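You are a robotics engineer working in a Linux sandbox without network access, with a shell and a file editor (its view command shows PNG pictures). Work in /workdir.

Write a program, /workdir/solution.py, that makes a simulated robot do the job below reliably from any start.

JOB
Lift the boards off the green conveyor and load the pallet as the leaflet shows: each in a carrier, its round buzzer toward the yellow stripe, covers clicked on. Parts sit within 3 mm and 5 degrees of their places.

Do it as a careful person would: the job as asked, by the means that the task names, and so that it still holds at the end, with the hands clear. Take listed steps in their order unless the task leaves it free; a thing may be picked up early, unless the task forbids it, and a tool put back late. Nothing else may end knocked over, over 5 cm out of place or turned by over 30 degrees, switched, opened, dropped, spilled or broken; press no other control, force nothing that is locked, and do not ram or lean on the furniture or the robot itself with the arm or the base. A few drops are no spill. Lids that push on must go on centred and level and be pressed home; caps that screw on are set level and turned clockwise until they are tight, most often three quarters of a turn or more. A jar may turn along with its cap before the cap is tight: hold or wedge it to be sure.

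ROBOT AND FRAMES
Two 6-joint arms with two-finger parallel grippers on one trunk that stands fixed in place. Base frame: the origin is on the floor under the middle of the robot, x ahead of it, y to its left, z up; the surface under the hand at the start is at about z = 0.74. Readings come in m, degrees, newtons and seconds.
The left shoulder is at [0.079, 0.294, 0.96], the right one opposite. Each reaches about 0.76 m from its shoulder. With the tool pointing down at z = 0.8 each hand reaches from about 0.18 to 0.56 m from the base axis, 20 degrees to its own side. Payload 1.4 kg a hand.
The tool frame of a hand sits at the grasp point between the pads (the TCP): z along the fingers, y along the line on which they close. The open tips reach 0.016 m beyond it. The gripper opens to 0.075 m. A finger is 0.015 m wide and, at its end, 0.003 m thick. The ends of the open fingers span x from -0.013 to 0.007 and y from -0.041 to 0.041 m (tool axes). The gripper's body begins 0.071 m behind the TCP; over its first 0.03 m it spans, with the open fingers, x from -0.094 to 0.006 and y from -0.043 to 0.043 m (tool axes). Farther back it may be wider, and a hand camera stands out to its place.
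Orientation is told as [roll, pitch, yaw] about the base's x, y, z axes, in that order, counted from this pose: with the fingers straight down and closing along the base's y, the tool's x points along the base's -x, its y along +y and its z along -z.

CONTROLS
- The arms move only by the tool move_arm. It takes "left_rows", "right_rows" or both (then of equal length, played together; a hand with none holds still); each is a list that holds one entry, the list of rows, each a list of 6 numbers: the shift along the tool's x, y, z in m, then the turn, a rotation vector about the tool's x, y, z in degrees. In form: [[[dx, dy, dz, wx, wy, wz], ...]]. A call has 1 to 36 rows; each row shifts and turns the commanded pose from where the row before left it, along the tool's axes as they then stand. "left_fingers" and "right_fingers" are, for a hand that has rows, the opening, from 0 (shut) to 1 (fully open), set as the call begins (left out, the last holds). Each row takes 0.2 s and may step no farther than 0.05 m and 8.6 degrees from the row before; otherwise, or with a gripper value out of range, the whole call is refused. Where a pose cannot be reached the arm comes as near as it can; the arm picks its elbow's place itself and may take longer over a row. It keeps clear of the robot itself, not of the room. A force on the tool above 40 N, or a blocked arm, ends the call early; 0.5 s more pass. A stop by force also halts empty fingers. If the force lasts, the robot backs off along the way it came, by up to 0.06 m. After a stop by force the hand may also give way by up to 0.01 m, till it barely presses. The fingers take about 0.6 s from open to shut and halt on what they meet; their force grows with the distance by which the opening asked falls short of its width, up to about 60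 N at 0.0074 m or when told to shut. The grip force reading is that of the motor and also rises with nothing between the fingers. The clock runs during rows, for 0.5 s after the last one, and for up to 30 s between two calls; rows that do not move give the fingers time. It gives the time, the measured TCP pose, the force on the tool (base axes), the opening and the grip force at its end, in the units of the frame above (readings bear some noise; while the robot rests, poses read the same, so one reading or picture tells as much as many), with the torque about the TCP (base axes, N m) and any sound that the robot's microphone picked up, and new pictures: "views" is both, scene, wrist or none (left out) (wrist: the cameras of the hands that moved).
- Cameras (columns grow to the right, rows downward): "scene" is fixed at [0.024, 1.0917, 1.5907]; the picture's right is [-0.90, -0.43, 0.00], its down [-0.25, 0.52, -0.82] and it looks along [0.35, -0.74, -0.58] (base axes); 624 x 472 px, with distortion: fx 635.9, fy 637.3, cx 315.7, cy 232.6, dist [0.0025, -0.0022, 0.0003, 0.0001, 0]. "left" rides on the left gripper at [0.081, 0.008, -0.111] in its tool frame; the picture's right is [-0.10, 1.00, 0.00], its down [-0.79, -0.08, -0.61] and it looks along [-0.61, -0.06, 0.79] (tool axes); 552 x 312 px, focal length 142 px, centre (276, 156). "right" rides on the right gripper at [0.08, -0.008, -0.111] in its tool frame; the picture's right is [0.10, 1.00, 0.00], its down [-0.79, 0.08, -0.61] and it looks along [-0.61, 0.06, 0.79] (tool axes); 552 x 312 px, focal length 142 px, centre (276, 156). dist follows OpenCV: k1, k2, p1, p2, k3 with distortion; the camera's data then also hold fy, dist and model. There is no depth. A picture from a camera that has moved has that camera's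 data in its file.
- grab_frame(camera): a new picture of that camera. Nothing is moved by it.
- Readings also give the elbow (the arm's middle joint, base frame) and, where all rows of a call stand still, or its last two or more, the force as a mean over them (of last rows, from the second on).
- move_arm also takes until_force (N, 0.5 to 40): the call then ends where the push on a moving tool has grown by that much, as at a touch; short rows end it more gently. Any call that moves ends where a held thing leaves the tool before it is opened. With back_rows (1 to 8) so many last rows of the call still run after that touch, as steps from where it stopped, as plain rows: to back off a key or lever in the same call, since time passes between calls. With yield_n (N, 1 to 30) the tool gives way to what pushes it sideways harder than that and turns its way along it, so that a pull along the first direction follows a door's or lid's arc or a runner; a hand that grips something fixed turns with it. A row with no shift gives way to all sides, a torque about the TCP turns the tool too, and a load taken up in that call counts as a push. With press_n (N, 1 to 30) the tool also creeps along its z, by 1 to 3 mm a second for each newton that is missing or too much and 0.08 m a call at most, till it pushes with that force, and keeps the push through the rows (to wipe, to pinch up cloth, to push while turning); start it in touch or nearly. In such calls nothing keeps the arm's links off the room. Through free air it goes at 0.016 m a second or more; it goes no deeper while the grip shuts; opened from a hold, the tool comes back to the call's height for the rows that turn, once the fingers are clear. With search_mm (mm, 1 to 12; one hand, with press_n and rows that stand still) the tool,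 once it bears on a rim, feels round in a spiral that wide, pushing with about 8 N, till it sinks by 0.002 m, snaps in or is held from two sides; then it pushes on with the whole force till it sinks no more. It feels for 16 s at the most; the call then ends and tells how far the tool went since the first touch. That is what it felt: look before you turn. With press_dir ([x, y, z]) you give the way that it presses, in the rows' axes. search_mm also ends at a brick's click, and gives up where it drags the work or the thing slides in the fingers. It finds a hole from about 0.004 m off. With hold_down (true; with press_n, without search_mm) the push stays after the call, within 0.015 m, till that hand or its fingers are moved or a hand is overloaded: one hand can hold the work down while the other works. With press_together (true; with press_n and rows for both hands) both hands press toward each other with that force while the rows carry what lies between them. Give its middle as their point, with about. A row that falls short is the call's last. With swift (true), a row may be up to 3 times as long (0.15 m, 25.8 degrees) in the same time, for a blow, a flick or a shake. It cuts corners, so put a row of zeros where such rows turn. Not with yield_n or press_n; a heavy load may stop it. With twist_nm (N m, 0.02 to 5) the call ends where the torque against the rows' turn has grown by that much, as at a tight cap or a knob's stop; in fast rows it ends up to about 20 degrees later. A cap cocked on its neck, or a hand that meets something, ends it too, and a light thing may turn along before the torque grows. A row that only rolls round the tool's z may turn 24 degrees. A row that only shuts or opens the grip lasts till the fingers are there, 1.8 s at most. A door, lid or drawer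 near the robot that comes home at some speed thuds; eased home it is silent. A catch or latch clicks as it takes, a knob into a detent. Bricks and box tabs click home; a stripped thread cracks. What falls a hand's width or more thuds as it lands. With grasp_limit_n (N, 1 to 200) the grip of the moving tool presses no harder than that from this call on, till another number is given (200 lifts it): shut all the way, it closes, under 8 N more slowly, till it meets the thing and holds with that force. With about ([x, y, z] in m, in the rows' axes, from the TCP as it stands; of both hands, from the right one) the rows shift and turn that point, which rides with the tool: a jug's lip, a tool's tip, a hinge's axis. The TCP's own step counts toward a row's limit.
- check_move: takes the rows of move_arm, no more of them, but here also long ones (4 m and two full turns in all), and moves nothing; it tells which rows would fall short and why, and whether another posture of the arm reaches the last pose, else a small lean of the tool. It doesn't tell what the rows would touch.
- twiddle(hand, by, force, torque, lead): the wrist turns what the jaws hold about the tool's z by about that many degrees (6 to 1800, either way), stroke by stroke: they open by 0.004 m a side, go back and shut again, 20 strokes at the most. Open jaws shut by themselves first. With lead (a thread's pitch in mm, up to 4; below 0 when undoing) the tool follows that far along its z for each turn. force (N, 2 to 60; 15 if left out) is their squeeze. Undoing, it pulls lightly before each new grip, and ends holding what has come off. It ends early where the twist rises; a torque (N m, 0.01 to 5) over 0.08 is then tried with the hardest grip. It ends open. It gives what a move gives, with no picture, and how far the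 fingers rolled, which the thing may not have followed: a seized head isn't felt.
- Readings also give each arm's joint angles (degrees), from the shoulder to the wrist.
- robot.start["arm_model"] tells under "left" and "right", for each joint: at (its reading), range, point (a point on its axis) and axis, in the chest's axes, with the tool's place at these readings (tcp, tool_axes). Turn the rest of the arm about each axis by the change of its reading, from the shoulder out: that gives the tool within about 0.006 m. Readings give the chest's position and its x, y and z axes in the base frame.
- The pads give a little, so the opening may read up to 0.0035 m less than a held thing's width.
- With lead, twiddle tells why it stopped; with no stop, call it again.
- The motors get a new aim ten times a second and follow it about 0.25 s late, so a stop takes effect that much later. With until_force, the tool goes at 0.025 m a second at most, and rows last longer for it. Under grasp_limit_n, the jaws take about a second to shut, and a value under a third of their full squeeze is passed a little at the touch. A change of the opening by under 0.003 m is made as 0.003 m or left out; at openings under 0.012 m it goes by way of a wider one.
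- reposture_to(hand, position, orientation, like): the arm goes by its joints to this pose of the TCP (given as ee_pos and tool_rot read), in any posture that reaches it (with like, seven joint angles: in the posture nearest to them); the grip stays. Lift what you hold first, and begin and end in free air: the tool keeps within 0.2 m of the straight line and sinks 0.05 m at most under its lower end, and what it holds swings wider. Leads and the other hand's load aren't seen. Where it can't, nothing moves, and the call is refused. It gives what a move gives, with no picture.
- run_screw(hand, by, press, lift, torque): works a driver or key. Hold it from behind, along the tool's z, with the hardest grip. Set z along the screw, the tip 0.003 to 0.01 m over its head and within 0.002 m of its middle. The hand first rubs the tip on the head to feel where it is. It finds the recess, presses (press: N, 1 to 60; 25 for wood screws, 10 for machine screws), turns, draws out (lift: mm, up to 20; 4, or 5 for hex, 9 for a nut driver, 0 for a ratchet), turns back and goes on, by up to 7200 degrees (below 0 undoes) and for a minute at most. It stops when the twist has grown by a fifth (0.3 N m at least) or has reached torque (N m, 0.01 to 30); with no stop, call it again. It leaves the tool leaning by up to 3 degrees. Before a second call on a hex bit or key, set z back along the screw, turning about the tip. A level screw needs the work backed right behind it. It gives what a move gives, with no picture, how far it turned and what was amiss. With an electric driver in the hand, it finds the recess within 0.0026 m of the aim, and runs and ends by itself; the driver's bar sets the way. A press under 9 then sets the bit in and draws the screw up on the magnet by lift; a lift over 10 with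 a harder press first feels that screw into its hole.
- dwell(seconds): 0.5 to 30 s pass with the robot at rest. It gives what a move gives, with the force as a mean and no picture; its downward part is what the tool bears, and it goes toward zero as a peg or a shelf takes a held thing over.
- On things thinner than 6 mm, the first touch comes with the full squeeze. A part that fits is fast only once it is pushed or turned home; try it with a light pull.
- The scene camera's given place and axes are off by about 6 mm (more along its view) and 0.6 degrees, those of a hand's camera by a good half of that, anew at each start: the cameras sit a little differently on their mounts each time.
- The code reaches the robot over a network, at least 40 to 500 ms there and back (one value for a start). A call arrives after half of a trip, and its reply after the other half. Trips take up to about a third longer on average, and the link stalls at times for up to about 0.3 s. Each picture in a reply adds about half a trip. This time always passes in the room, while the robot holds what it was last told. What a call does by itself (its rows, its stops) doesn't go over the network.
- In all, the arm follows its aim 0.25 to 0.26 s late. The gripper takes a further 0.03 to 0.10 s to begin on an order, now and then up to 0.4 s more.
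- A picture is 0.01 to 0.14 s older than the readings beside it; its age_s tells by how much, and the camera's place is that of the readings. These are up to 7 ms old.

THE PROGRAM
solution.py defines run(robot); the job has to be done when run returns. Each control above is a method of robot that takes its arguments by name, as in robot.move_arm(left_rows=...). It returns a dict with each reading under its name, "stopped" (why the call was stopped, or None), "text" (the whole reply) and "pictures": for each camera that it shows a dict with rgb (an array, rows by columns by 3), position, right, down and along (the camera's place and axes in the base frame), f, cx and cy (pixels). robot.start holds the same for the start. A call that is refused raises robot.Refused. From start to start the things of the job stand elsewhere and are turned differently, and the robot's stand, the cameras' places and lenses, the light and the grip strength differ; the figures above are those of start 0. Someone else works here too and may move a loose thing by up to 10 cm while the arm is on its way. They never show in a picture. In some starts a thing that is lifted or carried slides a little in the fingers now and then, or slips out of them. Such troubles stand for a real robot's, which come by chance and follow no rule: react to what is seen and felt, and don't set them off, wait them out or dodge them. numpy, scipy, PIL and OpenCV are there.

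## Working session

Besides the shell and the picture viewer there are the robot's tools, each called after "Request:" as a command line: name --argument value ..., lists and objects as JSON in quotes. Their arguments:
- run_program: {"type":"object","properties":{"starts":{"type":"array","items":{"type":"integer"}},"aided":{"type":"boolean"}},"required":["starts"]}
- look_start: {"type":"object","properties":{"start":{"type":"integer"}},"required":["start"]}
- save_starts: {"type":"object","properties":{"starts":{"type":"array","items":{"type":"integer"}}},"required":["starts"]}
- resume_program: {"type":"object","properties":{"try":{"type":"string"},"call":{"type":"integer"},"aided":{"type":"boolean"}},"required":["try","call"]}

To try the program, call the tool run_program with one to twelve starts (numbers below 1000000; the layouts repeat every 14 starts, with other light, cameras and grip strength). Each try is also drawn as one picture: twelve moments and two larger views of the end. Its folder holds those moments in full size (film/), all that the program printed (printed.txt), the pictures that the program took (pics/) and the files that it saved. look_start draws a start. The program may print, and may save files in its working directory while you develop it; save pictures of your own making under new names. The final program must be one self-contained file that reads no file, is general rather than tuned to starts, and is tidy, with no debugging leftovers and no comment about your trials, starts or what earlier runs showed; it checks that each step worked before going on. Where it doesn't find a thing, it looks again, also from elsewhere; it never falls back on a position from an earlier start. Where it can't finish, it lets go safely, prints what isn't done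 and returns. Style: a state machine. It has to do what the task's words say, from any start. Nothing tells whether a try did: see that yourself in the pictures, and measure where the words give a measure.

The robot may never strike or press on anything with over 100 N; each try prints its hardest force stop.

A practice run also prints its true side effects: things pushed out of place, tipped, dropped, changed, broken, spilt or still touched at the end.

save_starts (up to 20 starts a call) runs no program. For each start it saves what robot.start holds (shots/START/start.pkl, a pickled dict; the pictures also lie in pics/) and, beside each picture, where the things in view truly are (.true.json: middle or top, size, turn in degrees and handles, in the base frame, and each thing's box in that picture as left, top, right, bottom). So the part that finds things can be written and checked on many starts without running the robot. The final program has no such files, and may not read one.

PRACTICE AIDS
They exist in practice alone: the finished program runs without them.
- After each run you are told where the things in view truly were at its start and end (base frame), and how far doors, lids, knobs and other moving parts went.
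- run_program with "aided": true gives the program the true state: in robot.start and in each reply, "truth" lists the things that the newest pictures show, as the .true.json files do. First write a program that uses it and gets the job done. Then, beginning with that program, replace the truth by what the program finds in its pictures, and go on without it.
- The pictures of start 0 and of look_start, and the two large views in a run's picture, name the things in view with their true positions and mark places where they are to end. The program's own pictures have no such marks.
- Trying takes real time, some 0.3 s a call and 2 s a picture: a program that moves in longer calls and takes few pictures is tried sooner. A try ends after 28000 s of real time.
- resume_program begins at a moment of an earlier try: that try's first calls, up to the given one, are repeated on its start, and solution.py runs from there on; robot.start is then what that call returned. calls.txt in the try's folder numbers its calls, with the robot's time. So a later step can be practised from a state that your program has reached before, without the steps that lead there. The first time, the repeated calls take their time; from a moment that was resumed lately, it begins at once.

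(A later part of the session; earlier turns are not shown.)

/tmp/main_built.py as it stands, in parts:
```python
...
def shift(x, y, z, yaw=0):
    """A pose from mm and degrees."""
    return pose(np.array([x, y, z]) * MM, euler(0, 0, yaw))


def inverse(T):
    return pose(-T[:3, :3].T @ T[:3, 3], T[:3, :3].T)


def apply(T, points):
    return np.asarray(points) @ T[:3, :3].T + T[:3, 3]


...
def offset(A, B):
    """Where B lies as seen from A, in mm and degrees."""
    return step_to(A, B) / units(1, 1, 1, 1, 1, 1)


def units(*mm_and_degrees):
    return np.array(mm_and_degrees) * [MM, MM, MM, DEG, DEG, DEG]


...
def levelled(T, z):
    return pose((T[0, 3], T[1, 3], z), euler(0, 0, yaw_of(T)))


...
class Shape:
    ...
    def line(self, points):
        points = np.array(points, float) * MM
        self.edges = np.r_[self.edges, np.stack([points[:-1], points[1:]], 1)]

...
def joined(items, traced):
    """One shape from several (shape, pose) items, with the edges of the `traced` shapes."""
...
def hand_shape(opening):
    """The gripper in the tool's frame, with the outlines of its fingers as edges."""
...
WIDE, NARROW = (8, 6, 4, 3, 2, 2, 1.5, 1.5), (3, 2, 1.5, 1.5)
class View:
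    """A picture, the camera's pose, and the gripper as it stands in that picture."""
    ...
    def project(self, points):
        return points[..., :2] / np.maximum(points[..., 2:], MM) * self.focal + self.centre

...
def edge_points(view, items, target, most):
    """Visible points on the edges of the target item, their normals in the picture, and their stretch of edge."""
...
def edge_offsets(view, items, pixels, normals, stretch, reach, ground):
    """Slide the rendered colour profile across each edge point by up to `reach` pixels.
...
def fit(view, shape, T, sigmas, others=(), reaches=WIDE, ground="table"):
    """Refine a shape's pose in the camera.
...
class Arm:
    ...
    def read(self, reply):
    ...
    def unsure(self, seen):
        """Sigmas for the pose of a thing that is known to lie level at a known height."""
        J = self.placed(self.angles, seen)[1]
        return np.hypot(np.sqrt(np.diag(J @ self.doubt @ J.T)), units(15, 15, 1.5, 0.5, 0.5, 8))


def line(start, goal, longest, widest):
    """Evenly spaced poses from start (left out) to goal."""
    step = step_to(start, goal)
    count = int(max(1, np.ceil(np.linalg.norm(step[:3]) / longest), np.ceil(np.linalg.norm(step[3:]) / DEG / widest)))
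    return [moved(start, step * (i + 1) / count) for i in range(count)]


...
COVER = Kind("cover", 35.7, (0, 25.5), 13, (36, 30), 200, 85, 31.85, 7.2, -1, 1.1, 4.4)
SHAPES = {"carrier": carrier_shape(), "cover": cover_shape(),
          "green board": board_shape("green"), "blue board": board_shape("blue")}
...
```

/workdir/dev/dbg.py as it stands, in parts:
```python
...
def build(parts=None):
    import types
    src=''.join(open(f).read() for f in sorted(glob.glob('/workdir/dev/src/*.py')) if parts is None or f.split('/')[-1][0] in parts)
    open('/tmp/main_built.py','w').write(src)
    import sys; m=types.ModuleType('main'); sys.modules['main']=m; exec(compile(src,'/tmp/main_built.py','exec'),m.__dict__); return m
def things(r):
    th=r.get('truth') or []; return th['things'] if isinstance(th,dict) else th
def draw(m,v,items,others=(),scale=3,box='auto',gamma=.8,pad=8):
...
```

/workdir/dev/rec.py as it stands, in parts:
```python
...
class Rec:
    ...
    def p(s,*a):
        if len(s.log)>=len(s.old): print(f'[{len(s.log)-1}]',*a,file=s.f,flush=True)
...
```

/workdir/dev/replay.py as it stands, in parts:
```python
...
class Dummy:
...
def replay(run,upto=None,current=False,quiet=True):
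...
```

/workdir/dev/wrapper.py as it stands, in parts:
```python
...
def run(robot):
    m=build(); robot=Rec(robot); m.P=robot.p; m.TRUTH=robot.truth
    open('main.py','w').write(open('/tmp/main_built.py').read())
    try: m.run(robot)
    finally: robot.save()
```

```bash
cd /workdir; cat dev/src/d_arm.py; sed -n 296,320p dev/src/f_job.py
```

```text
# ---------------------------------------------------------------- arms

JOINTS = [0, 1, 3, 4, 5, 6]
STIFFNESS = np.array([80, 80, 80, 10, 10, 10])
FULL_OPENING = 0.075


class Arm:
    """One arm with its camera. Poses given to and by it are true ones, as far as it has learnt its errors."""

    def __init__(self, robot, side):
        self.robot, self.side = robot, side
        self.sign = 1 if side == "left" else -1
        model, chest = robot.start["arm_model"][side], np.array(robot.start["chest position"])
        self.zero = np.array(model["at"])[JOINTS]
        self.limits = np.array(model["range"])[JOINTS].T + [[2, 2, 20, 2, 2, 2], [-2] * 6]
        self.pivots = np.array(model["point"])[JOINTS] + chest
        self.axes = np.array(model["axis"])[JOINTS]
        self.axes /= np.linalg.norm(self.axes, axis=1)[:, None]
        self.zero_pose = pose(model["tcp"] + chest, Rotation.from_matrix(np.transpose(model["tool_axes"])).as_matrix())
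        # What the motors' readings lack of the true joint angles, and how unsure that is. The wrist's
        # errors turn the tool, but leave it in its place when it points down in front of the shoulder.
        self.errors = np.zeros(6)
        self.doubt = np.diag(np.square([0.3, 0.4, 0.4, 2.5, 2.5, 3]))
        self.offsets = np.zeros((3, 6))
        ahead = self.solve(tool_at(0.4, self.pivots[0, 1], 0.8, 0), self.zero)[0]
        self.offsets[:, 3:] = -self.forward(ahead)[1][:3, 3:]
        # Friction holds each joint until its aim lies `slack` to either side of `bias`.
        self.slack = np.array([0.27, 1.45, 0.75, 0.65, 0.65, 0.6])
        self.bias = np.array([0, 0, -0.45, 0.05, 0, 0])
        self.sounds = []
        self.read(robot.start)
        self.aim = self.reading
        self.mount = inverse(self.reading) @ self.told_camera(robot.start["pictures"][side])
        self.told_mount = self.mount
        self.gains = np.ones(3)

    # Kinematics

    def forward(self, angles, errors=np.zeros(6)):
        """The tool's pose, and its shift and turn per degree of each joint."""
        turns = Rotation.from_rotvec(self.axes * ((angles + errors - self.zero) * DEG)[:, None]).as_matrix()
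        T, axes, pivots = pose(self.offsets @ errors), np.zeros((6, 3)), np.zeros((6, 3))
        for i, (turn, pivot) in enumerate(zip(turns, self.pivots)):
            axes[i], pivots[i] = T[:3, :3] @ self.axes[i], apply(T, pivot)
            T = T @ pose(pivot - turn @ pivot, turn)
        T = T @ self.zero_pose
        return T, np.c_[np.cross(axes, T[:3, 3] - pivots), axes].T * DEG

    def solve(self, goal, angles, errors=np.zeros(6)):
        """The joint angles that come nearest to a pose, and how far they miss it."""
        weights = np.array([1, 1, 1, 0.3, 0.3, 0.3])
        for _ in range(40):
            T, J = self.forward(angles, errors)
            miss = np.r_[goal[:3, 3] - T[:3, 3], Rotation.from_matrix(goal[:3, :3] @ T[:3, :3].T).as_rotvec()] * weights
            if np.linalg.norm(miss) < 1e-5:
                break
            J = J * weights[:, None]
            pull = J.T @ miss
            J[:, (angles <= self.limits[0]) & (pull < 0) | (angles >= self.limits[1]) & (pull > 0)] = 0
            step = np.linalg.solve(J.T @ J + (1e-9 + 1e-4 * miss @ miss) * np.eye(6), J.T @ miss)
            if np.abs(step).max() < 1e-3:
                break
            angles = np.clip(angles + step * min(1, 15 / np.abs(step).max()), *self.limits)
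        return angles, np.linalg.norm(miss)

    def elbow(self, goal, spare=2):
        """How far the elbow is bent with the tool at this pose; 0 if that is out of reach or too near the trunk.

        A plan leaves some degrees to `spare`, for what the real grip differs by.
        """
        angles, miss = self.solve(goal, self.zero, self.errors)
        x, y, z = apply(goal, [0, 0, -0.18])
        cramped = (angles[[0, 2]] + spare > (63, 154)).any() or abs(y) < 0.3 and x + 0.5 * (z - 0.95) < 0.23 + 0.005 * spare
        return 0 if cramped or miss > 0.1 * MM else angles[2]

    @property
    def tool(self):
        return self.forward(self.angles, self.errors)[0]

    # Moving

    def read(self, reply):
        side = self.side
        self.reading = pose(reply[side + "_ee_pos"], euler(*reply[side + "_tool_rot"]) @ DOWN)
        self.angles = self.solve(self.reading, np.array(reply[side + "_joint angles"])[JOINTS])[0]
        self.opening = reply[side + "_gripper_width"]
        self.force = np.array(reply[side + "_force"]) #DBG
        self.stopped = reply["stopped"]
        self.sounds += re.findall("snap|pop", str(reply.get("heard")))

    def send(self, aims, opening=None, **options):
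        """Command the tool through these poses, as they are read."""
        side, rows, start = self.side, [], self.aim
        for aim in aims:
            for goal in line(start, aim, 0.048, 8.4):
                rows.append((step_to(start, goal) / [1, 1, 1, DEG, DEG, DEG]).tolist())
                start = goal
        if opening is not None:
            options[side + "_fingers"] = float(np.clip(opening / FULL_OPENING, 0, 1))
        try:
            for first in range(0, len(rows), 36):
                reply = self.robot.move_arm(**{side + "_rows": [rows[first:first + 36]]}, **options)
                self.read(reply)
                if not self.stopped and "out of reach" in reply["text"]:
                    # The robot has cut its rows short; this tells it anew to aim at where it stands.
                    self.robot.reposture_to(hand=side, position=reply[side + "_ee_pos"],
                                            orientation=reply[side + "_tool_rot"], like=reply[side + "_joint angles"])
                    self.stopped = "out of reach"
                if self.stopped:
                    break
        except self.robot.Refused:
            self.stopped = "refused"
        self.aim = self.reading if self.stopped else start

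    def lead(self):
        """How far each joint's aim is ahead of its reading."""
        return self.solve(self.aim, self.angles)[0] - self.angles

    def go(self, *goals, pace=0.035, rest=1, opening=None, touching=False):
        """Move along straight lines, with each joint's aim kept ahead by its friction."""
        path, start = [self.angles], self.tool
        for goal in goals:
            steps = line(start, goal, pace, max(pace * 200, 1))
            if goal is goals[-1] and len(steps) > 1:
                steps[-1:] = [moved(steps[-2], step_to(steps[-2], goal) * share) for share in (0.55, 0.88, 1)]
            for step in steps:
                path.append(self.solve(step, path[-1], self.errors)[0])
            start = goal
        way, aims = np.clip((self.lead() - self.bias) / self.slack, -1, 1), []
        for before, after in zip(path, path[1:]):
            way = np.clip(way + (after - before) / 0.12, -1, 1)
            aims.append(self.forward(after + self.bias + self.slack * way)[0])
        self.send(aims + aims[-1:] * rest, opening)
        if not self.stopped and not touching:
            drawn = way * np.sign(path[-1] - path[-2]) > 0.99
            short = np.clip(path[-1] - self.angles, -0.6, 0.6) * drawn
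            self.bias = self.bias + 0.35 * short
            self.slack = np.maximum(self.slack + 0.2 * short * way, 0.1)

    def fingers(self, opening, rows=3, **options):
        self.send([self.aim] * rows, opening, **options)

    def press(self, point, push):
        """Push through a point with a force in newtons, by aiming the soft joints beyond their places."""
        tool, J = self.forward(self.angles, self.errors)
        torques = J.T @ np.r_[push, np.cross(point - tool[:3, 3], push)] / DEG
        wanted = torques / STIFFNESS / DEG + self.bias + self.slack * np.clip(torques / 0.3, -1, 1)
        lead = self.lead()
        shares = [*np.linspace(0.1, 1, 10), 1, 1]
        self.send([self.forward(self.angles + lead + (wanted - lead) * share)[0] for share in shares])

    # Seeing

    @staticmethod
    def told_camera(picture):
        axes = np.transpose([picture["right"], picture["down"], picture["along"]])
        return pose(picture["position"], Rotation.from_matrix(axes).as_matrix())

    def look(self):
        picture = self.robot.grab_frame(camera=self.side)["pictures"][self.side]
        self.angles = self.solve(self.told_camera(picture) @ inverse(self.told_mount), self.angles)[0]
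        return View(picture, self.gains, self.tool @ self.mount, (hand_shape(self.opening), inverse(self.mount)))

    def placed(self, angles, seen):
        """The base pose of what was seen at these joint angles, and its change with the joints' errors."""
        tool, J = self.forward(angles, self.errors)
        T = tool @ self.mount @ seen
        J[:3] += np.cross(J[3:].T, T[:3, 3] - tool[:3, 3]).T + self.offsets
        return T, J

    def learn(self, seen, height, earlier, noise):
        """Refine the joints' errors from a level thing at a known height that may have been seen before."""
        def update(miss, J, sigmas):
            spread = J @ self.doubt @ J.T + np.diag(np.square(sigmas))
            if miss @ np.linalg.solve(spread, miss) < 16:
                gain = self.doubt @ J.T @ np.linalg.inv(spread)
                self.errors = self.errors - gain @ miss
                self.doubt = self.doubt - gain @ J @ self.doubt

        self.doubt = self.doubt + 0.08 ** 2 * np.eye(6)
        T, J = self.placed(self.angles, seen)
        update(np.array([T[2, 3] - height, -T[1, 2], T[0, 2]]), J[2:5], noise[2:5])
        if earlier:
            (T, J), (T0, J0) = self.placed(self.angles, seen), self.placed(*earlier)
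            update(np.r_[T[:2, 3] - T0[:2, 3], yaw_of(inverse(T0) @ T) * DEG], (J - J0)[[0, 1, 5]], noise[[0, 1, 5]])

    def unsure(self, seen):
        """Sigmas for the pose of a thing that is known to lie level at a known height."""
        J = self.placed(self.angles, seen)[1]
        return np.hypot(np.sqrt(np.diag(J @ self.doubt @ J.T)), units(15, 15, 1.5, 0.5, 0.5, 8))


def line(start, goal, longest, widest):
    """Evenly spaced poses from start (left out) to goal."""
    step = step_to(start, goal)
    count = int(max(1, np.ceil(np.linalg.norm(step[:3]) / longest), np.ceil(np.linalg.norm(step[3:]) / DEG / widest)))
    return [moved(start, step * (i + 1) / count) for i in range(count)]


            arm = self.use(side)
            for y in (0.32, 0.4, 0.24):
                arm.go(tool_at(0.27, arm.sign * y, 0.83, -15), opening=FULL_OPENING, rest=2)
                view = arm.look()
                gains = np.array(PAINT["table"][0]) / np.median(view.rgb[70:125, 170:380], (0, 1))
                view.rgb *= gains
                seen, share = fit(view, *view.hand, units(3.5, 3.5, 3.5, 0.3, 0.3, 0.3), reaches=(10, 8) + WIDE)
                P('  fingers', share) #DBG
                if share > 0.65:
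                    arm.mount, arm.gains = inverse(seen), gains
                    break
            for x, y, z, tilt, yaw in ((0.407, 0.02, 0.944, 15, 0), (0.42, 0.12, 0.88, 0, -20), (0.46, -0.03, 0.87, 25, 10)):
                arm.go(tool_at(x, arm.sign * y, z, tilt, arm.sign * yaw), rest=2)
                self.see_pallet(arm.look())
            P('  pallet', offset(np.eye(4), self.pallet), arm.errors, TRUTH('pallet', self.pallet)) #DBG
        return State.CHOOSE if self.sightings else State.FINISH

    def choose(self):
        """Take up the leaflet's next step whose slot is ready for it."""
        for i, part in enumerate(self.parts):
            ready = all(other.place is not None for other in self.parts[:i] if other.slot == part.slot)
            if part.place is None and part.tries < TRIES and ready:
                self.part = part
                if part.pose is not None:
                    return State.APPROACH
```

```bash
cd /workdir; cat dev/rec.py; ls dev; cat dev/t60.py | head -30
```

```text
import pickle, sys, numpy as np
from dbg import *
class Rec:
    def __init__(s,robot,replay=None):
        s.old=pickle.load(open(f'/workdir/runs/{replay[0]}/log.pkl','rb'))[:replay[1]+1] if replay else []
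        s.r=robot; s.start=s.old[0][2] if replay else robot.start; s.Refused=robot.Refused; s.log=[('start',{},dict(s.start))]; s.f=open('dev.txt','w')
    def __getattr__(s,n):
        def f(**k):
            if len(s.log)<len(s.old):
                n0,k0,r=s.old[len(s.log)]; assert n0==n,(len(s.log),n0,n)
                for key in k0:
                    if key.endswith('rows') and key!='back_rows' and (np.shape(k0[key])!=np.shape(k.get(key)) or not np.allclose(k0[key],k[key],atol=1e-4)): print('REPLAY DIFFERS',len(s.log),file=s.f)
            else: r=getattr(s.r,n)(**k)
            s.log.append((n,k,dict(r)))
            extra=[l for l in r['text'].split('\n') if not l.startswith(('left','right','chest','time_s','stops so'))]
            if n!='grab_frame' and (extra or r['stopped']): s.p('   reply','STOP' if r['stopped'] else '',' ; '.join(extra)[:300])
            return r
        return f
    def p(s,*a):
        if len(s.log)>=len(s.old): print(f'[{len(s.log)-1}]',*a,file=s.f,flush=True)
    def truth(s,name,near):
        for n,k,r in s.log[::-1]:
            c=[t for t in things(r) if name.replace('board','controller') in t['name']]
            if c:
                t=min(c,key=lambda t:np.hypot(*(np.array(t['centre'][:2])-near[:2,3]))); return t['centre'],t['yaw']+90,t['tilt'],t['foot_top_z']
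    def save(s): pickle.dump(s.log,open('log.pkl','wb'))
def hook(m,rec):
    import os; os.makedirs('fits',exist_ok=True); fit=m.fit; cnt=[0]
    def f(view,shape,T,sig,others=(),*a,**k):
        T2,q=fit(view,shape,T,sig,others,*a,**k); cnt[0]+=1
        cv2.imwrite(f'fits/{len(rec.log)-1:03d}_{cnt[0]:03d}_q{q*100:.0f}.png',draw(m,view,[(shape,T2)],others,4,pad=20)[...,::-1])
        return T2,q
    m.fit=f
def inject(m,rec,seed,kinds=('carrier','board','cover'),p=.5,lo=.15):
    "practice only: let some parts fall on their way"
    rng=np.random.default_rng(seed); bring=m.Job.bring; done=set()
    def f(job,goal,higher=0):
        part,arm=job.part,job.arm; key=str(part)
        if key in done or part.kind.name not in kinds: return bring(job,goal,higher)
        done.add(key)
        if rng.random()>p: return bring(job,goal,higher)
        T=arm.tool@job.held; u=rng.uniform(lo,1.0)
        mid=m.moved(m.levelled(T,goal[2,3]),m.step_to(m.levelled(T,goal[2,3]),goal)*u)
        if not bring(job,mid): return False
        rec.p('injected',round(u,2))
        arm.fingers((part.kind.width+7)*m.MM,2); arm.fingers(0,5)
        return False
    m.Job.bring=f
__pycache__
arm.py
ba.py
board.pkl
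build.py
calib.py
carrier.pkl
collect.py
cover.pkl
crop.py
dbg.py
e1.py
e2.py
edit.py
fall_set.py
falls.py
final.py
flow.sh
fs.py
held_set.py
hs.py
kin.py
mont.py
mounts.pkl
old
palobs2.pkl
plot.py
rec.py
replay.py
seats.py
shapes0.py
show.sh
src
stats.py
t1.py
t10.py
t11.py
t12.py
t13.py
t14.py
t15.py
t16.py
t17.py
t18.py
t19.py
t2.py
t20.py
t21.py
t22.py
t23.py
t24.py
t25.py
t26.py
t27.py
t28.py
t3.py
t30.py
t4.py
t40.py
t41.py
t42.py
t43.py
t44.py
t45.py
t46.py
t47.py
t48.py
t49.py
t5.py
t50.py
t51.py
t52.py
t53.py
t54.py
t55.py
t56.py
t57.py
t58.py
t59.py
t6.py
t60.py
t61.py
t62.py
t63.py
t64.py
t65.py
t7.py
t8.py
t9.py
toolobs.pkl
vis.py
wrapper.py
wrapper_inj.py
import glob,re,sys,numpy as np,cv2
np.set_printoptions(precision=2,suppress=True,linewidth=200)
def arrs(l): return [np.array(x.split(),float) for x in re.findall(r'\[([-\d. e+]+)\]',l.split(' ',1)[1])]
kind=sys.argv[1]; rim={'cover':7.2,'carrier':9.2,'board':3.2}[kind]
rows=[]
for f in sorted(glob.glob('/workdir/runs/02[1-9]*/dev.txt')+glob.glob('/workdir/runs/03*/dev.txt')):
    state=None; prev=None; h=None
    for l in open(f):
        w=l.split()
        if w[1].isupper() and w[1]!='CHECKED': state=(w[1],'board' if 'board' in l else w[2] if len(w)>2 else '')
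        elif w[1]=='plan': side,tilt=w[2],w[3]
        elif w[1]=='to': h=float(w[2]); to=arrs(l)
        elif w[1]=='miss':
            a=arrs(l)
            if state==('SEAT',kind) and h is not None and prev is not None: rows.append((f.split('/')[-2],w[0],side,-int(tilt),h,prev,a[0],a[1]))
            prev=a[0]; h=None
im=np.full((900,1500,3),255,np.uint8)
def pt(x,y,c,ox,r=3): cv2.circle(im,(int(ox+x*80),int(450-y*80)),r,c,-1)
for ox in (375,1125):
    for k in range(-4,5): cv2.line(im,(ox+k*80,100),(ox+k*80,800),(200,)*3 if k else (0,0,0)); cv2.line(im,(ox-350,450+k*80),(ox+350,450+k*80),(200,)*3 if k else (0,0,0))
ins=[];ca=[]
for r in rows:
    h,p,a=r[4:7]
    if p[2]>rim-.6 and h<rim-1.5:
        if a[2]<rim-1.2: pt(p[0],p[1],(0,160,0),375); pt(a[0],a[1],(0,160,0),1125); ins.append(r)
        elif a[2]<rim+1 and a[2]-h>2.5: pt(p[0],p[1],(0,0,255),375); pt(a[0],a[1],(0,0,255),1125); ca.append(r)
cv2.putText(im,'before step (x right, y up)',(100,50),0,1,(0,0,0),2); cv2.putText(im,'after step',(900,50),0,1,(0,0,0),2)
cv2.imwrite('/tmp/a.png',im); print(len(ins),len(ca))
for side in ('left','right'):
    a=np.array([r[6] for r in ins if r[2]==side]); print(side,len(a),a.mean(0),a.std(0))
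```

```bash
cd /workdir/dev; cat dbg.py | head -60; cat > t66.py <<'EOF'
from replay import *
import pickle
m,job,fits=replay('030_start47',450)
sel=[f for f in fits if f['call'] in (447,)]
ims=[]
for f in sel:
    print(f['call'],f['name'],f['by'],f['q'],m.offset(np.eye(4),f['camera']@f['T']))
f=sel[-1]
print([ (t['name'],t['centre'],t['tilt']) for t in f['truth']])
raw=cv2.resize(f['view'].rgb.clip(0,255).astype(np.uint8),None,fx=3,fy=3,interpolation=cv2.INTER_CUBIC)
cv2.imwrite('/tmp/raw.png',raw[...,::-1])
cv2.imwrite('/tmp/a.png',draw(m,f['view'],[(f['shape'],f['T'])],f['others'],6,pad=20)[...,::-1])
f=sel[0]
cv2.imwrite('/tmp/b.png',draw(m,f['view'],[(f['shape'],f['T'])],f['others'],3,pad=20)[...,::-1])
EOF
time python3 t66.py
```

```text
import numpy as np, cv2, pickle, glob
np.set_printoptions(precision=2,suppress=True,linewidth=200)
def build(parts=None):
    import types
    src=''.join(open(f).read() for f in sorted(glob.glob('/workdir/dev/src/*.py')) if parts is None or f.split('/')[-1][0] in parts)
    open('/tmp/main_built.py','w').write(src)
    import sys; m=types.ModuleType('main'); sys.modules['main']=m; exec(compile(src,'/tmp/main_built.py','exec'),m.__dict__); return m
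def things(r):
    th=r.get('truth') or []; return th['things'] if isinstance(th,dict) else th
def draw(m,v,items,others=(),scale=3,box='auto',gamma=.8,pad=8):
    im=cv2.resize((255*(v.rgb.clip(0,255)/255)**gamma).astype(np.uint8),None,fx=scale,fy=scale,interpolation=cv2.INTER_CUBIC); Q=[]
    for i,it in enumerate(items):
        p=m.edge_points(v,list(items)+list(others),it,9999)[0]
        q=(v.project(m.apply(it[1],p))+.5)*scale-.5; Q.append(q)
        for x,y in q.round().astype(int): im[y:y+1+(scale>3),x:x+1+(scale>3)]=[(255,0,0),(255,0,255),(0,255,0),(0,255,255)][i%4]
    q=np.vstack(Q) if Q else []
    if box=='auto':
        if len(q): lo=np.maximum(q.min(0)-pad*scale,0).astype(int); hi=(q.max(0)+pad*scale).astype(int); im=im[lo[1]:hi[1],lo[0]:hi[0]]
    elif box: im=im[box[1]*scale:box[3]*scale,box[0]*scale:box[2]*scale]
    return im
def sheet(ims,out='/tmp/a.png',cols=2,size=None):
    if size: ims=[cv2.resize(i,None,fx=min(size/i.shape[1],size*.8/i.shape[0]),fy=min(size/i.shape[1],size*.8/i.shape[0]),interpolation=cv2.INTER_AREA) for i in ims]
    H=max(i.shape[0] for i in ims);W=max(i.shape[1] for i in ims)
    m=np.zeros((H*((len(ims)+cols-1)//cols),W*cols,3),np.uint8)
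    for k,i in enumerate(ims): m[k//cols*H:k//cols*H+i.shape[0],k%cols*W:k%cols*W+i.shape[1]]=i
    cv2.imwrite(out,m[...,::-1])
The green board for the left slot doesn't sit right; taking it again.
Setting the cover for the right slot down, to take it anew.
Setting the cover for the right slot down, to take it anew.
447 pallet see_pallet 0.6779237503796138 [473.37  -8.53 739.96  -0.23   0.12   0.43]
447 carrier see_seat 0.6657785235326913 [ 479.12 -112.58  753.46   -0.18    0.08    0.54]
447 cover see_held 0.7169336110592988 [ 478.01 -112.2   780.17    0.02    0.33    0.91]
[('board pallet', [0.462, -0.018, 0.751], 0), ('aluminium board carrier', [0.466, -0.018, 0.766], 0), ('aluminium board carrier', [0.464, 0.087, 0.766], 0), ('aluminium board carrier', [0.466, -0.121, 0.766], 0), ('green controller board', [0.467, -0.121, 0.781], 0), ('blue controller board', [0.466, -0.017, 0.781], 0), ('green controller board', [0.463, 0.087, 0.781], 0), ('transit cover', [0.464, 0.087, 0.79], 0), ('transit cover', [0.466, -0.018, 0.79], 0), ('transit cover', [0.469, -0.121, 0.794], 3), ('leaflet', [0.795, 0.01, 0.873], 0)]
real	1m33.805s
user	1m38.463s
sys	0m0.337s
```

View /tmp/raw.png

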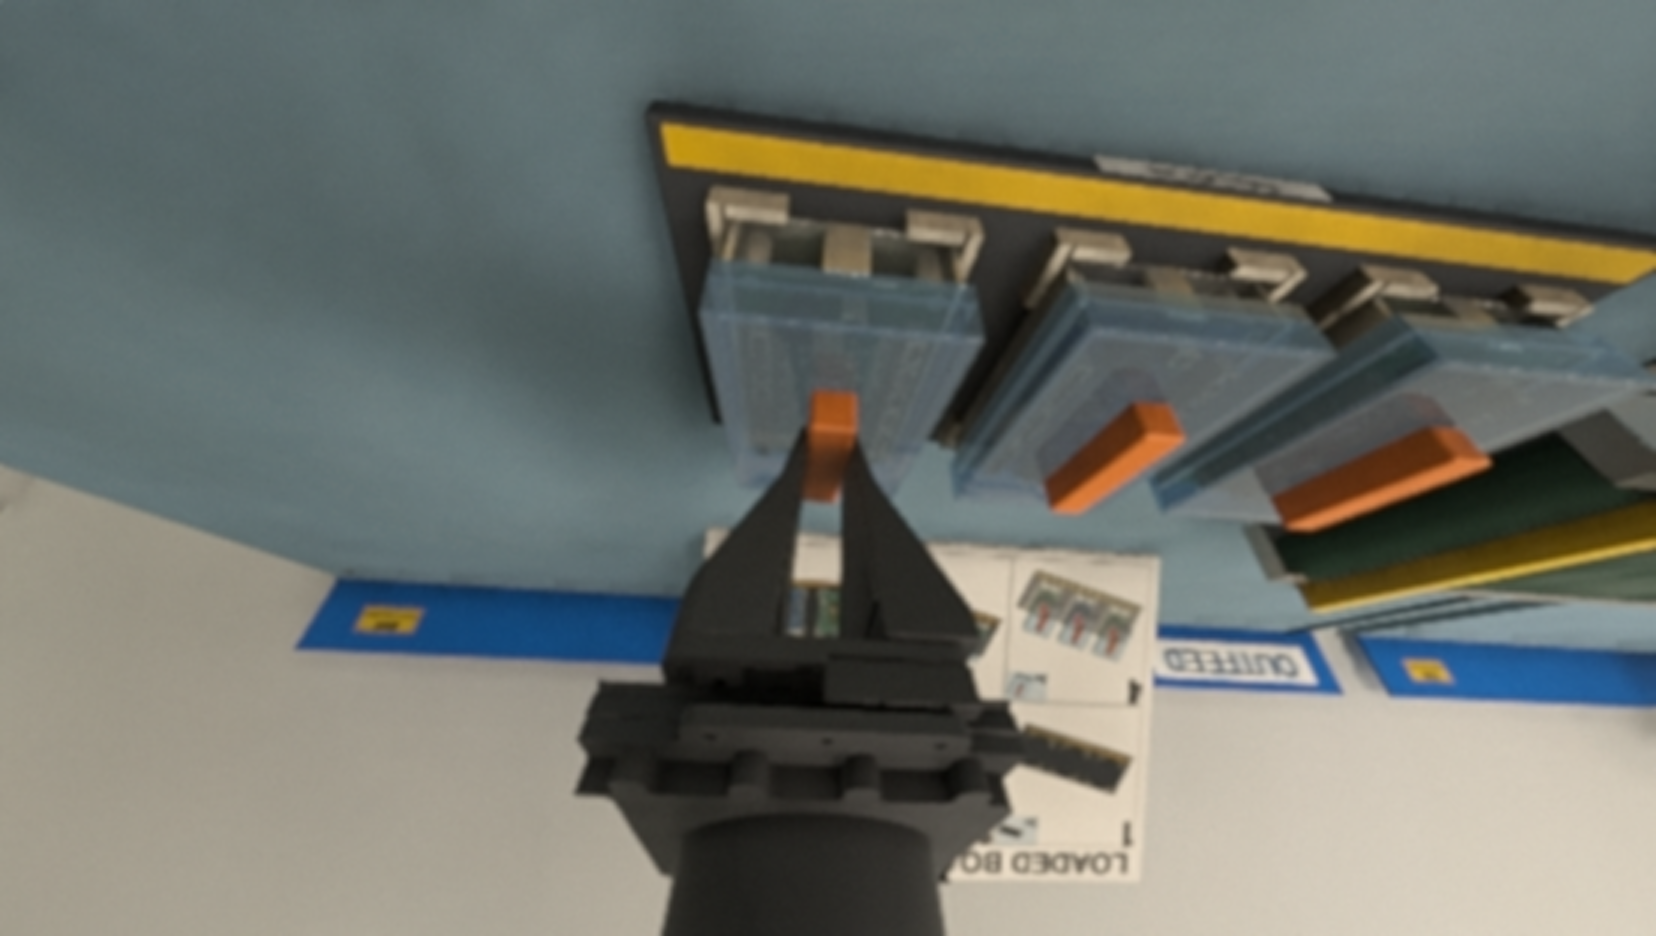

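View /tmp/a.png

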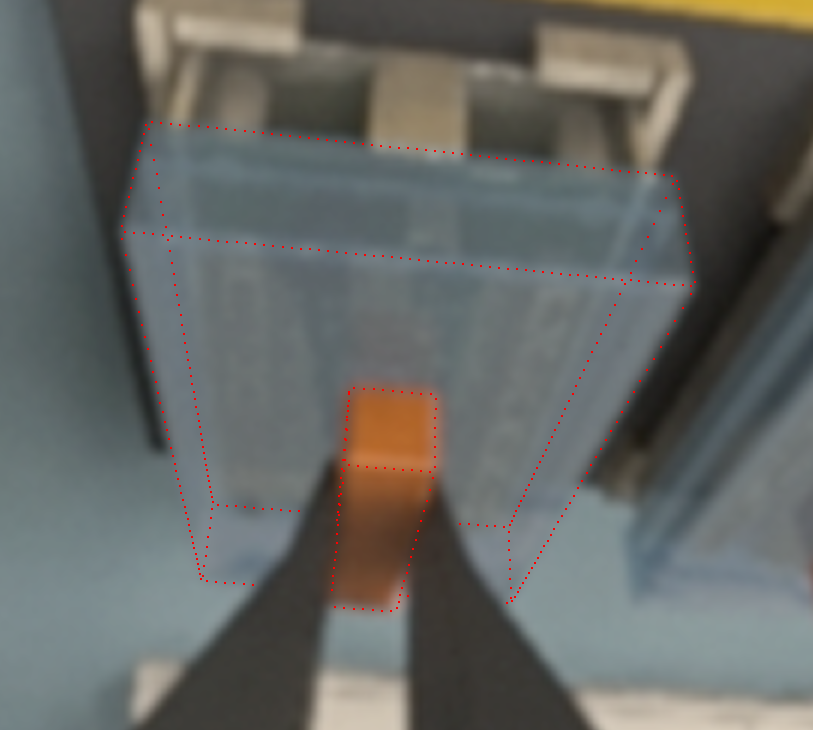

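View /tmp/b.png

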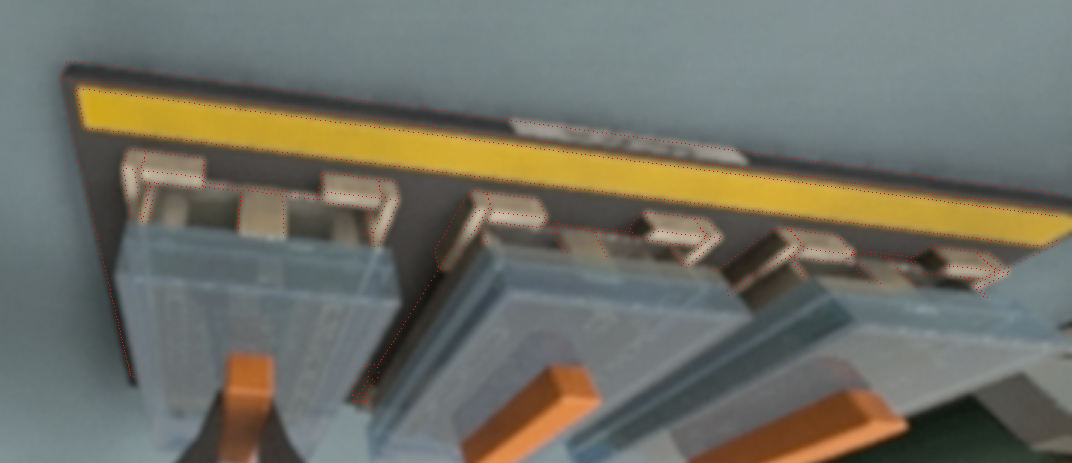

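```bash
cd /workdir/dev; cat > t67.py <<'EOF'
import glob,re,sys,numpy as np
np.set_printoptions(precision=2,suppress=True,linewidth=200)
def arrs(l): return [np.array(x.replace(',',' ').split(),float) for x in re.findall(r'\[([-\d., e+]+)\]',l.split(' ',1)[1])]
out={}
for f in sorted(sum([glob.glob(f'/workdir/runs/{p}*/dev.txt') for p in sys.argv[1:]],[])):
    zs=[];n0=0
    for l in open(f):
        w=l.split()
        if w[1].isupper() and w[1]!='CHECKED':
            state=w[1]; who=' '.join(w[2:])
        elif w[1]=='plan': side,tilt=w[2],w[3]
        elif w[1]=='miss' and state=='SEAT' and 'cover' in who:
            a=arrs(l)
            if len(a)>2 and a[0][2]<22: zs.append(a[0][2]-(a[2][2]-.790)*1e3)
        elif w[1]=='CHECKED' and 'cover' in l:
            a=arrs(l); out.setdefault((who.split()[3],side),[]).append((f.split('/')[-2],tilt,len(zs),np.mean(zs) if zs else 0,a[0])); zs=[]
for k,v in out.items():
    E=np.array([np.r_[r[2],r[3],r[4]] for r in v]); print(k,len(v),'\n  mean',E.mean(0),'\n  std ',E.std(0))
    for r in sorted(v,key=lambda r:-abs(r[3]))[:6]: print('     ',r[0],r[1],r[2],round(r[3],1),r[4])
EOF
python3 t67.py 026 027 028 029 030; grep -n "pallet \[" /workdir/runs/030_start47/dev.txt | head
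```

```text
('middle', 'right') 18 
  mean [ 5.94  0.57 -0.57  0.05  0.57 -0.22 -0.52  0.13] 
  std  [2.27 0.33 0.76 0.94 0.5  0.79 0.17 0.15]
      030_start42 -36 5 1.1 [-1.15 -0.92  0.38 -0.61 -0.28  0.01]
      027_start26 -38 9 1.0 [-0.52  1.    1.27 -0.65 -0.73  0.05]
      029_start39 -36 6 0.9 [-1.58  0.09  1.11 -0.6  -0.66  0.35]
      030_start45 -38 5 0.9 [-2.03  0.19  0.83 -0.22 -0.34  0.2 ]
      029_start40 -38 4 0.8 [-1.02  0.03  0.38 -0.4  -0.27  0.14]
      027_start20 -40 6 0.8 [-0.4   0.37  0.97 -0.27 -0.49  0.12]
('left', 'left') 31 
  mean [ 6.9   0.21 -0.09 -0.12 -0.01 -0.66 -0.62 -0.25] 
  std  [2.76 0.22 0.69 0.64 0.35 0.46 0.18 0.19]
      029_start38 -30 6 0.7 [-0.04 -1.38  0.52  0.05 -0.51  0.08]
      027_start20 -32 4 0.7 [ 0.03 -0.1   0.79 -0.95 -0.81 -0.15]
      029_start33 -28 5 0.7 [-0.49 -0.21 -0.03 -0.67 -0.71 -0.28]
      030_start42 -28 5 0.5 [-1.04 -0.31  0.77 -1.03 -0.75 -0.34]
      030_start50 -28 6 0.4 [ 0.64 -0.04 -0.41 -0.62 -0.79 -0.29]
      030_start48 -32 11 0.4 [-0.69  0.15  0.09 -0.21 -0.56  0.09]
('right', 'right') 31 
  mean [11.9   0.6  -0.32 -0.05  1.   -1.08 -1.09  0.06] 
  std  [23.24  0.82  0.74  0.51  0.87  0.33  0.41  0.18]
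      030_start47 -8 135 4.6 [-2.02 -0.59  2.86 -1.73 -2.2   0.13]
      027_start26 -28 5 1.2 [-2.05  0.38  3.08 -1.69 -1.89  0.04]
      027_start20 -28 8 1.0 [-1.82  0.    2.5  -1.47 -1.19 -0.1 ]
      029_start39 -26 27 1.0 [-1.46 -0.13  1.88 -1.16 -1.02  0.15]
      030_start45 -26 5 1.0 [-0.16  0.34  2.16 -1.28 -0.99 -0.27]
      029_start38 -28 11 1.0 [-0.04  0.31  1.67 -0.83 -1.15 -0.22]
('middle', 'left') 14 
  mean [ 7.79  0.52 -0.31 -0.16  0.26 -0.53 -0.38 -0.12] 
  std  [6.06 0.52 0.63 0.4  0.29 0.51 0.12 0.19]
      029_start36 -40 11 1.9 [-0.03  0.7   0.51 -0.41 -0.18 -0.5 ]
      030_start47 -36 5 1.0 [ 0.18  0.01  0.63 -0.68 -0.61 -0.26]
      029_start33 -36 6 0.8 [ 0.31 -0.27  0.44 -0.69 -0.42  0.05]
      030_start43 -36 5 0.7 [-1.01 -0.12  0.24 -0.21 -0.49 -0.11]
      030_start44 -42 6 0.6 [ 0.29 -0.09  0.15  0.02 -0.35 -0.16]
      029_start37 -42 6 0.6 [-0.36 -0.17  0.58 -0.72 -0.39  0.07]
8:[10]   pallet [462.12 -19.82 740.21  -0.05   0.09   0.26] [ 0.   -0.01 -0.07  0.02  1.47  0.35] ([0.461, -0.018, 0.751], 1.0, 0, [0.74, 0.762])
15:[19]   pallet [463.59 -15.04 740.3    0.17   0.06   1.  ] [-0.   -0.06 -0.12  2.3   0.5   1.32] ([0.461, -0.018, 0.751], 1.0, 0, [0.74, 0.762])
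```

```bash
cd /workdir/dev; cat > t68.py <<'EOF'
# collect the cover views of a run
from replay import *
import pickle,sys,io,contextlib
def collect(run):
    m=types.ModuleType('main'); sys.modules['main']=m; exec(compile(open(f'/workdir/runs/{run}/main.py').read(),'main','exec'),m.__dict__)
    cwd=os.getcwd(); os.chdir('/tmp'); rec=Rec(Dummy(),(run,360 if '47' in run else 99999)); os.chdir(cwd)
    m.P=lambda *a:None; m.TRUTH=rec.truth; out=[]
    job=m.Job(rec); see=m.Job.see_seat
    def f(job,view,seen):
        if job.part.kind is m.COVER:
            start=m.inverse(view.camera)@job.pallet
            out.append(dict(run=run,call=len(rec.log)-1,by=sys._getframe(1).f_code.co_name,rgb=view.rgb.clip(0,255).astype(np.float16),f=view.focal,c=view.centre,camera=view.camera,opening=job.arm.opening,mount=job.arm.mount,
              side=job.arm.side,slot=job.part.slot,places=[(p.name,p.slot,p.place) for p in job.parts],start=start,sig=job.arm.unsure(start),seen=seen,errors=job.arm.errors,truth=things(rec.log[-1][2])))
        return see(job,view,seen)
    m.Job.see_seat=f
    try: job.run()
    except End: pass
    pickle.dump(out,open(f'/tmp/cov_{run}.pkl','wb')); print(run,len(out),flush=True)
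for r in sys.argv[1:]: collect(r)
EOF
(python3 t68.py 030_start47 030_start45 030_start42 029_start39 029_start38 027_start26 > /tmp/o1 2>&1 &
python3 t68.py 030_start43 030_start44 030_start46 030_start48 029_start36 027_start20 > /tmp/o2 2>&1; wait); cat /tmp/o1 /tmp/o2 | grep -v "The \|Setting\|Looking"
```

```text
030_start47 59
030_start45 25
030_start42 23
029_start39 45
029_start38 28
027_start26 25
030_start43 23
030_start44 24
030_start46 25
030_start48 28
029_start36 38
027_start20 24
```

```bash
cd /workdir/dev; cat > t69.py <<'EOF'
from dbg import *
import sys
m=build(); m.P=lambda *a:None
def mk(d):
    v=m.View(dict(rgb=d['rgb'].astype(np.float32),f=d['f'],cx=d['c'][0]+.5,cy=d['c'][1]+.5),1,d['camera'],(m.hand_shape(d['opening']),m.inverse(d['mount'])))
    return v
def load(d,traced):
    return m.joined([(m.PALLET,np.eye(4))]+[(m.SHAPES[n],p) for n,s,p in d['places'] if p is not None],traced)
def tz(d):
    c=[t for t in d['truth'] if 'cover' in t['name']]; T=d['camera']@d['seen']
    t=min(c,key=lambda t:np.hypot(*(np.array(t['centre'][:2])-T[:2,3]))); return (t['centre'][2]-.79)*1e3,t['tilt']
if __name__=='__main__':
  for run in sys.argv[1:]:
    D=pickle.load(open(f'/tmp/cov_{run}.pkl','rb'))
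    for d in [d for d in D if d['slot']==-1][:16:2]+[D[-1]]:
        v=mk(d); oth=[v.hand,(m.SHAPES['cover'],d['seen'])]; row=[]
        for traced in ((m.PALLET,m.SHAPES['carrier']),(m.PALLET,m.SHAPES['carrier'],m.SHAPES['cover'])):
            T,q=m.fit(v,load(d,traced),d['start'],d['sig'],oth)
            seat=T@m.levelled(m.shift(m.SLOT_X,-m.SLOT_PITCH,0),m.COVER.seat*m.MM)
            if not row: C,qc=m.fit(v,m.SHAPES['cover'],d['seen'],m.units(4,1,4,.6,5,.8) if d['by']=='measure' else m.units(3,3,3,3,3,2),[v.hand,(load(d,traced),T)],m.WIDE[2:])
            o=m.offset(seat,C); o[2]-=tz(d)[0]
            row+=[round(q,2),o[[0,2,3,4]]]
        print(run,d['call'],d['by'][:4],tz(d)[1],d['errors'][3:],*row)
EOF
python3 t69.py 030_start47 027_start26 030_start45 030_start43
```

```text
030_start47 280 meas 1 [2.68 0.52 1.89] 0.73 [-1.82  0.7  -0.6  -0.01] 0.7 [-0.81 -0.19 -0.64  0.81]
030_start47 284 meas 1 [2.69 0.52 1.79] 0.72 [-1.53  2.28  0.03 -0.23] 0.64 [-1.16  1.43 -0.05  0.59]
030_start47 288 meas 1 [2.61 0.63 1.72] 0.7 [ 2.01  2.86 -0.11 -0.96] 0.66 [ 2.44  1.8  -0.23 -0.01]
030_start47 292 meas 2 [2.44 0.77 1.67] 0.71 [-1.09  1.95  0.18  0.44] 0.67 [-0.64  0.72  0.03  1.74]
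030_start47 296 meas 2 [2.19 0.9  1.66] 0.7 [-0.06  2.66  0.12 -0.64] 0.6 [ 0.22  1.65 -0.21  0.58]
030_start47 300 meas 2 [1.97 1.13 1.59] 0.69 [ 2.47  5.49  0.03 -0.12] 0.59 [ 3.45  3.38 -0.12  1.16]
030_start47 304 meas 3 [1.79 1.36 1.51] 0.66 [ 1.95  5.28 -0.08 -0.15] 0.6 [ 2.83  3.3  -0.29  1.04]
030_start47 308 meas 2 [1.71 1.52 1.44] 0.68 [ 1.89  4.92  0.1  -0.32] 0.6 [ 2.46  3.61 -0.27  0.67]
030_start47 360 meas 3 [1.17 1.81 1.44] 0.69 [-4.71  3.34 -0.61  0.87] 0.6 [-3.66  1.39 -0.82  2.33]
027_start26 266 meas 0 [-0.23  0.61  1.48] 0.77 [ 5.27  0.66 -0.04 -0.61] 0.75 [ 6.06 -0.05 -0.12  0.03]
027_start26 270 meas 0 [-0.08  0.44  1.56] 0.71 [ 1.29  0.97 -0.06 -0.48] 0.69 [ 1.49  0.46 -0.14  0.14]
027_start26 274 meas 1 [-0.14  0.46  1.56] 0.73 [ 0.76  1.86 -0.04 -0.1 ] 0.68 [ 1.05  0.98 -0.13  0.76]
027_start26 281 chec 0 [-0.28  0.58  1.54] 0.75 [-0.23  3.06 -1.85 -1.92] 0.7 [ 0.32  1.44 -1.82 -0.82]
027_start26 281 chec 0 [-0.28  0.58  1.54] 0.75 [-0.23  3.06 -1.85 -1.92] 0.7 [ 0.32  1.44 -1.82 -0.82]
030_start45 249 meas 0 [ 1.22  0.48 -2.88] 0.81 [ 0.14  0.26  0.14 -0.39] 0.81 [ 0.73 -0.18  0.1   0.08]
030_start45 253 meas 0 [ 1.25  0.45 -2.79] 0.77 [-1.99  1.13  0.11 -0.07] 0.75 [-1.63  0.39  0.09  0.46]
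030_start45 257 meas 0 [ 1.2   0.42 -2.78] 0.77 [-0.89  0.78 -0.24 -0.29] 0.75 [-0.59 -0.08 -0.28  0.48]
030_start45 264 chec 0 [ 1.15  0.46 -2.79] 0.81 [-0.21  2.14 -1.31 -1.01] 0.77 [ 0.2   0.94 -1.25 -0.27]
030_start45 264 chec 0 [ 1.15  0.46 -2.79] 0.81 [-0.21  2.14 -1.31 -1.01] 0.77 [ 0.2   0.94 -1.25 -0.27]
030_start43 256 meas 0 [0.39 0.21 0.61] 0.78 [ 5.7   0.17  0.22 -0.11] 0.77 [ 6.21 -0.13  0.14  0.43]
030_start43 260 meas 1 [0.4  0.2  0.63] 0.79 [-0.44  0.49 -0.25  0.25] 0.75 [-0.29  0.19 -0.3   0.67]
030_start43 264 meas 0 [0.39 0.26 0.58] 0.78 [-0.91  0.46 -0.29 -0.2 ] 0.75 [-0.7  -0.06 -0.34  0.41]
030_start43 268 meas 0 [0.36 0.34 0.56] 0.78 [ 1.    0.98  0.09 -0.02] 0.74 [1.08 0.62 0.01 0.45]
030_start43 273 chec 0 [0.36 0.35 0.55] 0.78 [ 0.86  1.3  -0.95 -1.03] 0.75 [ 1.15  0.5  -0.96 -0.4 ]
```

```bash
cd /workdir/dev; cat > t70.py <<'EOF'
from t69 import *
run,call=sys.argv[1],int(sys.argv[2])
D=pickle.load(open(f'/tmp/cov_{run}.pkl','rb')); d=[d for d in D if d['call']==call][0]
v=mk(d); oth=[v.hand,(m.SHAPES['cover'],d['seen'])]
L=load(d,(m.PALLET,m.SHAPES['carrier'],m.SHAPES['cover']))
st=m.inverse(v.camera)@m.levelled(v.camera@d['start'],.74)
T,q=m.fit(v,L,st,m.units(15,15,1.5,.05,.05,8),oth); print(q,m.offset(st,T))
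T2,q=m.fit(v,L,T,m.units(15,15,15,15,15,8),oth); print(q,m.offset(st,T2))
L0=load(d,(m.PALLET,m.SHAPES['carrier']))
T2,q=m.fit(v,L0,T,m.units(15,15,15,15,15,8),oth); print(q,m.offset(st,T2))
items=[(L,T),*oth]
p,n,s=m.edge_points(v,items,items[0],3000); px=v.project(m.apply(T,p))
o,w,poss=m.edge_offsets(v,items,px,n,s,1.5,'table')
S=4; im=cv2.resize((255*(v.rgb.clip(0,255)/255)**.7).astype(np.uint8),None,fx=S,fy=S,interpolation=cv2.INTER_CUBIC)
for a,b,c,ww in zip(px,n,o,w):
    A=(a+.5)*S; B=A+b*c*S*5
    if ww>.15: cv2.line(im,tuple((A*16).astype(int).tolist()),tuple((B*16).astype(int).tolist()),(255,int(255*(1-min(ww*1.5,1))),0),1,cv2.LINE_AA,4)
    im[int(A[1]),int(A[0])]=(0,255,255)
lo=np.maximum(px.min(0)*S-30,0).astype(int); hi=(px.max(0)*S+30).astype(int)
cv2.imwrite('/tmp/a.png',im[lo[1]:hi[1],lo[0]:hi[0],::-1])
EOF
python3 t70.py 030_start47 284
```

```text
0.6680205385301459 [-0.25 -0.3  -0.39  0.01 -0.01  0.01]
0.6696686175006573 [ 0.33 -0.11 -0.2   0.15 -0.92  0.09]
0.692730065327804 [-0.91 -0.28 -2.84 -0.04  2.41 -0.03]
```

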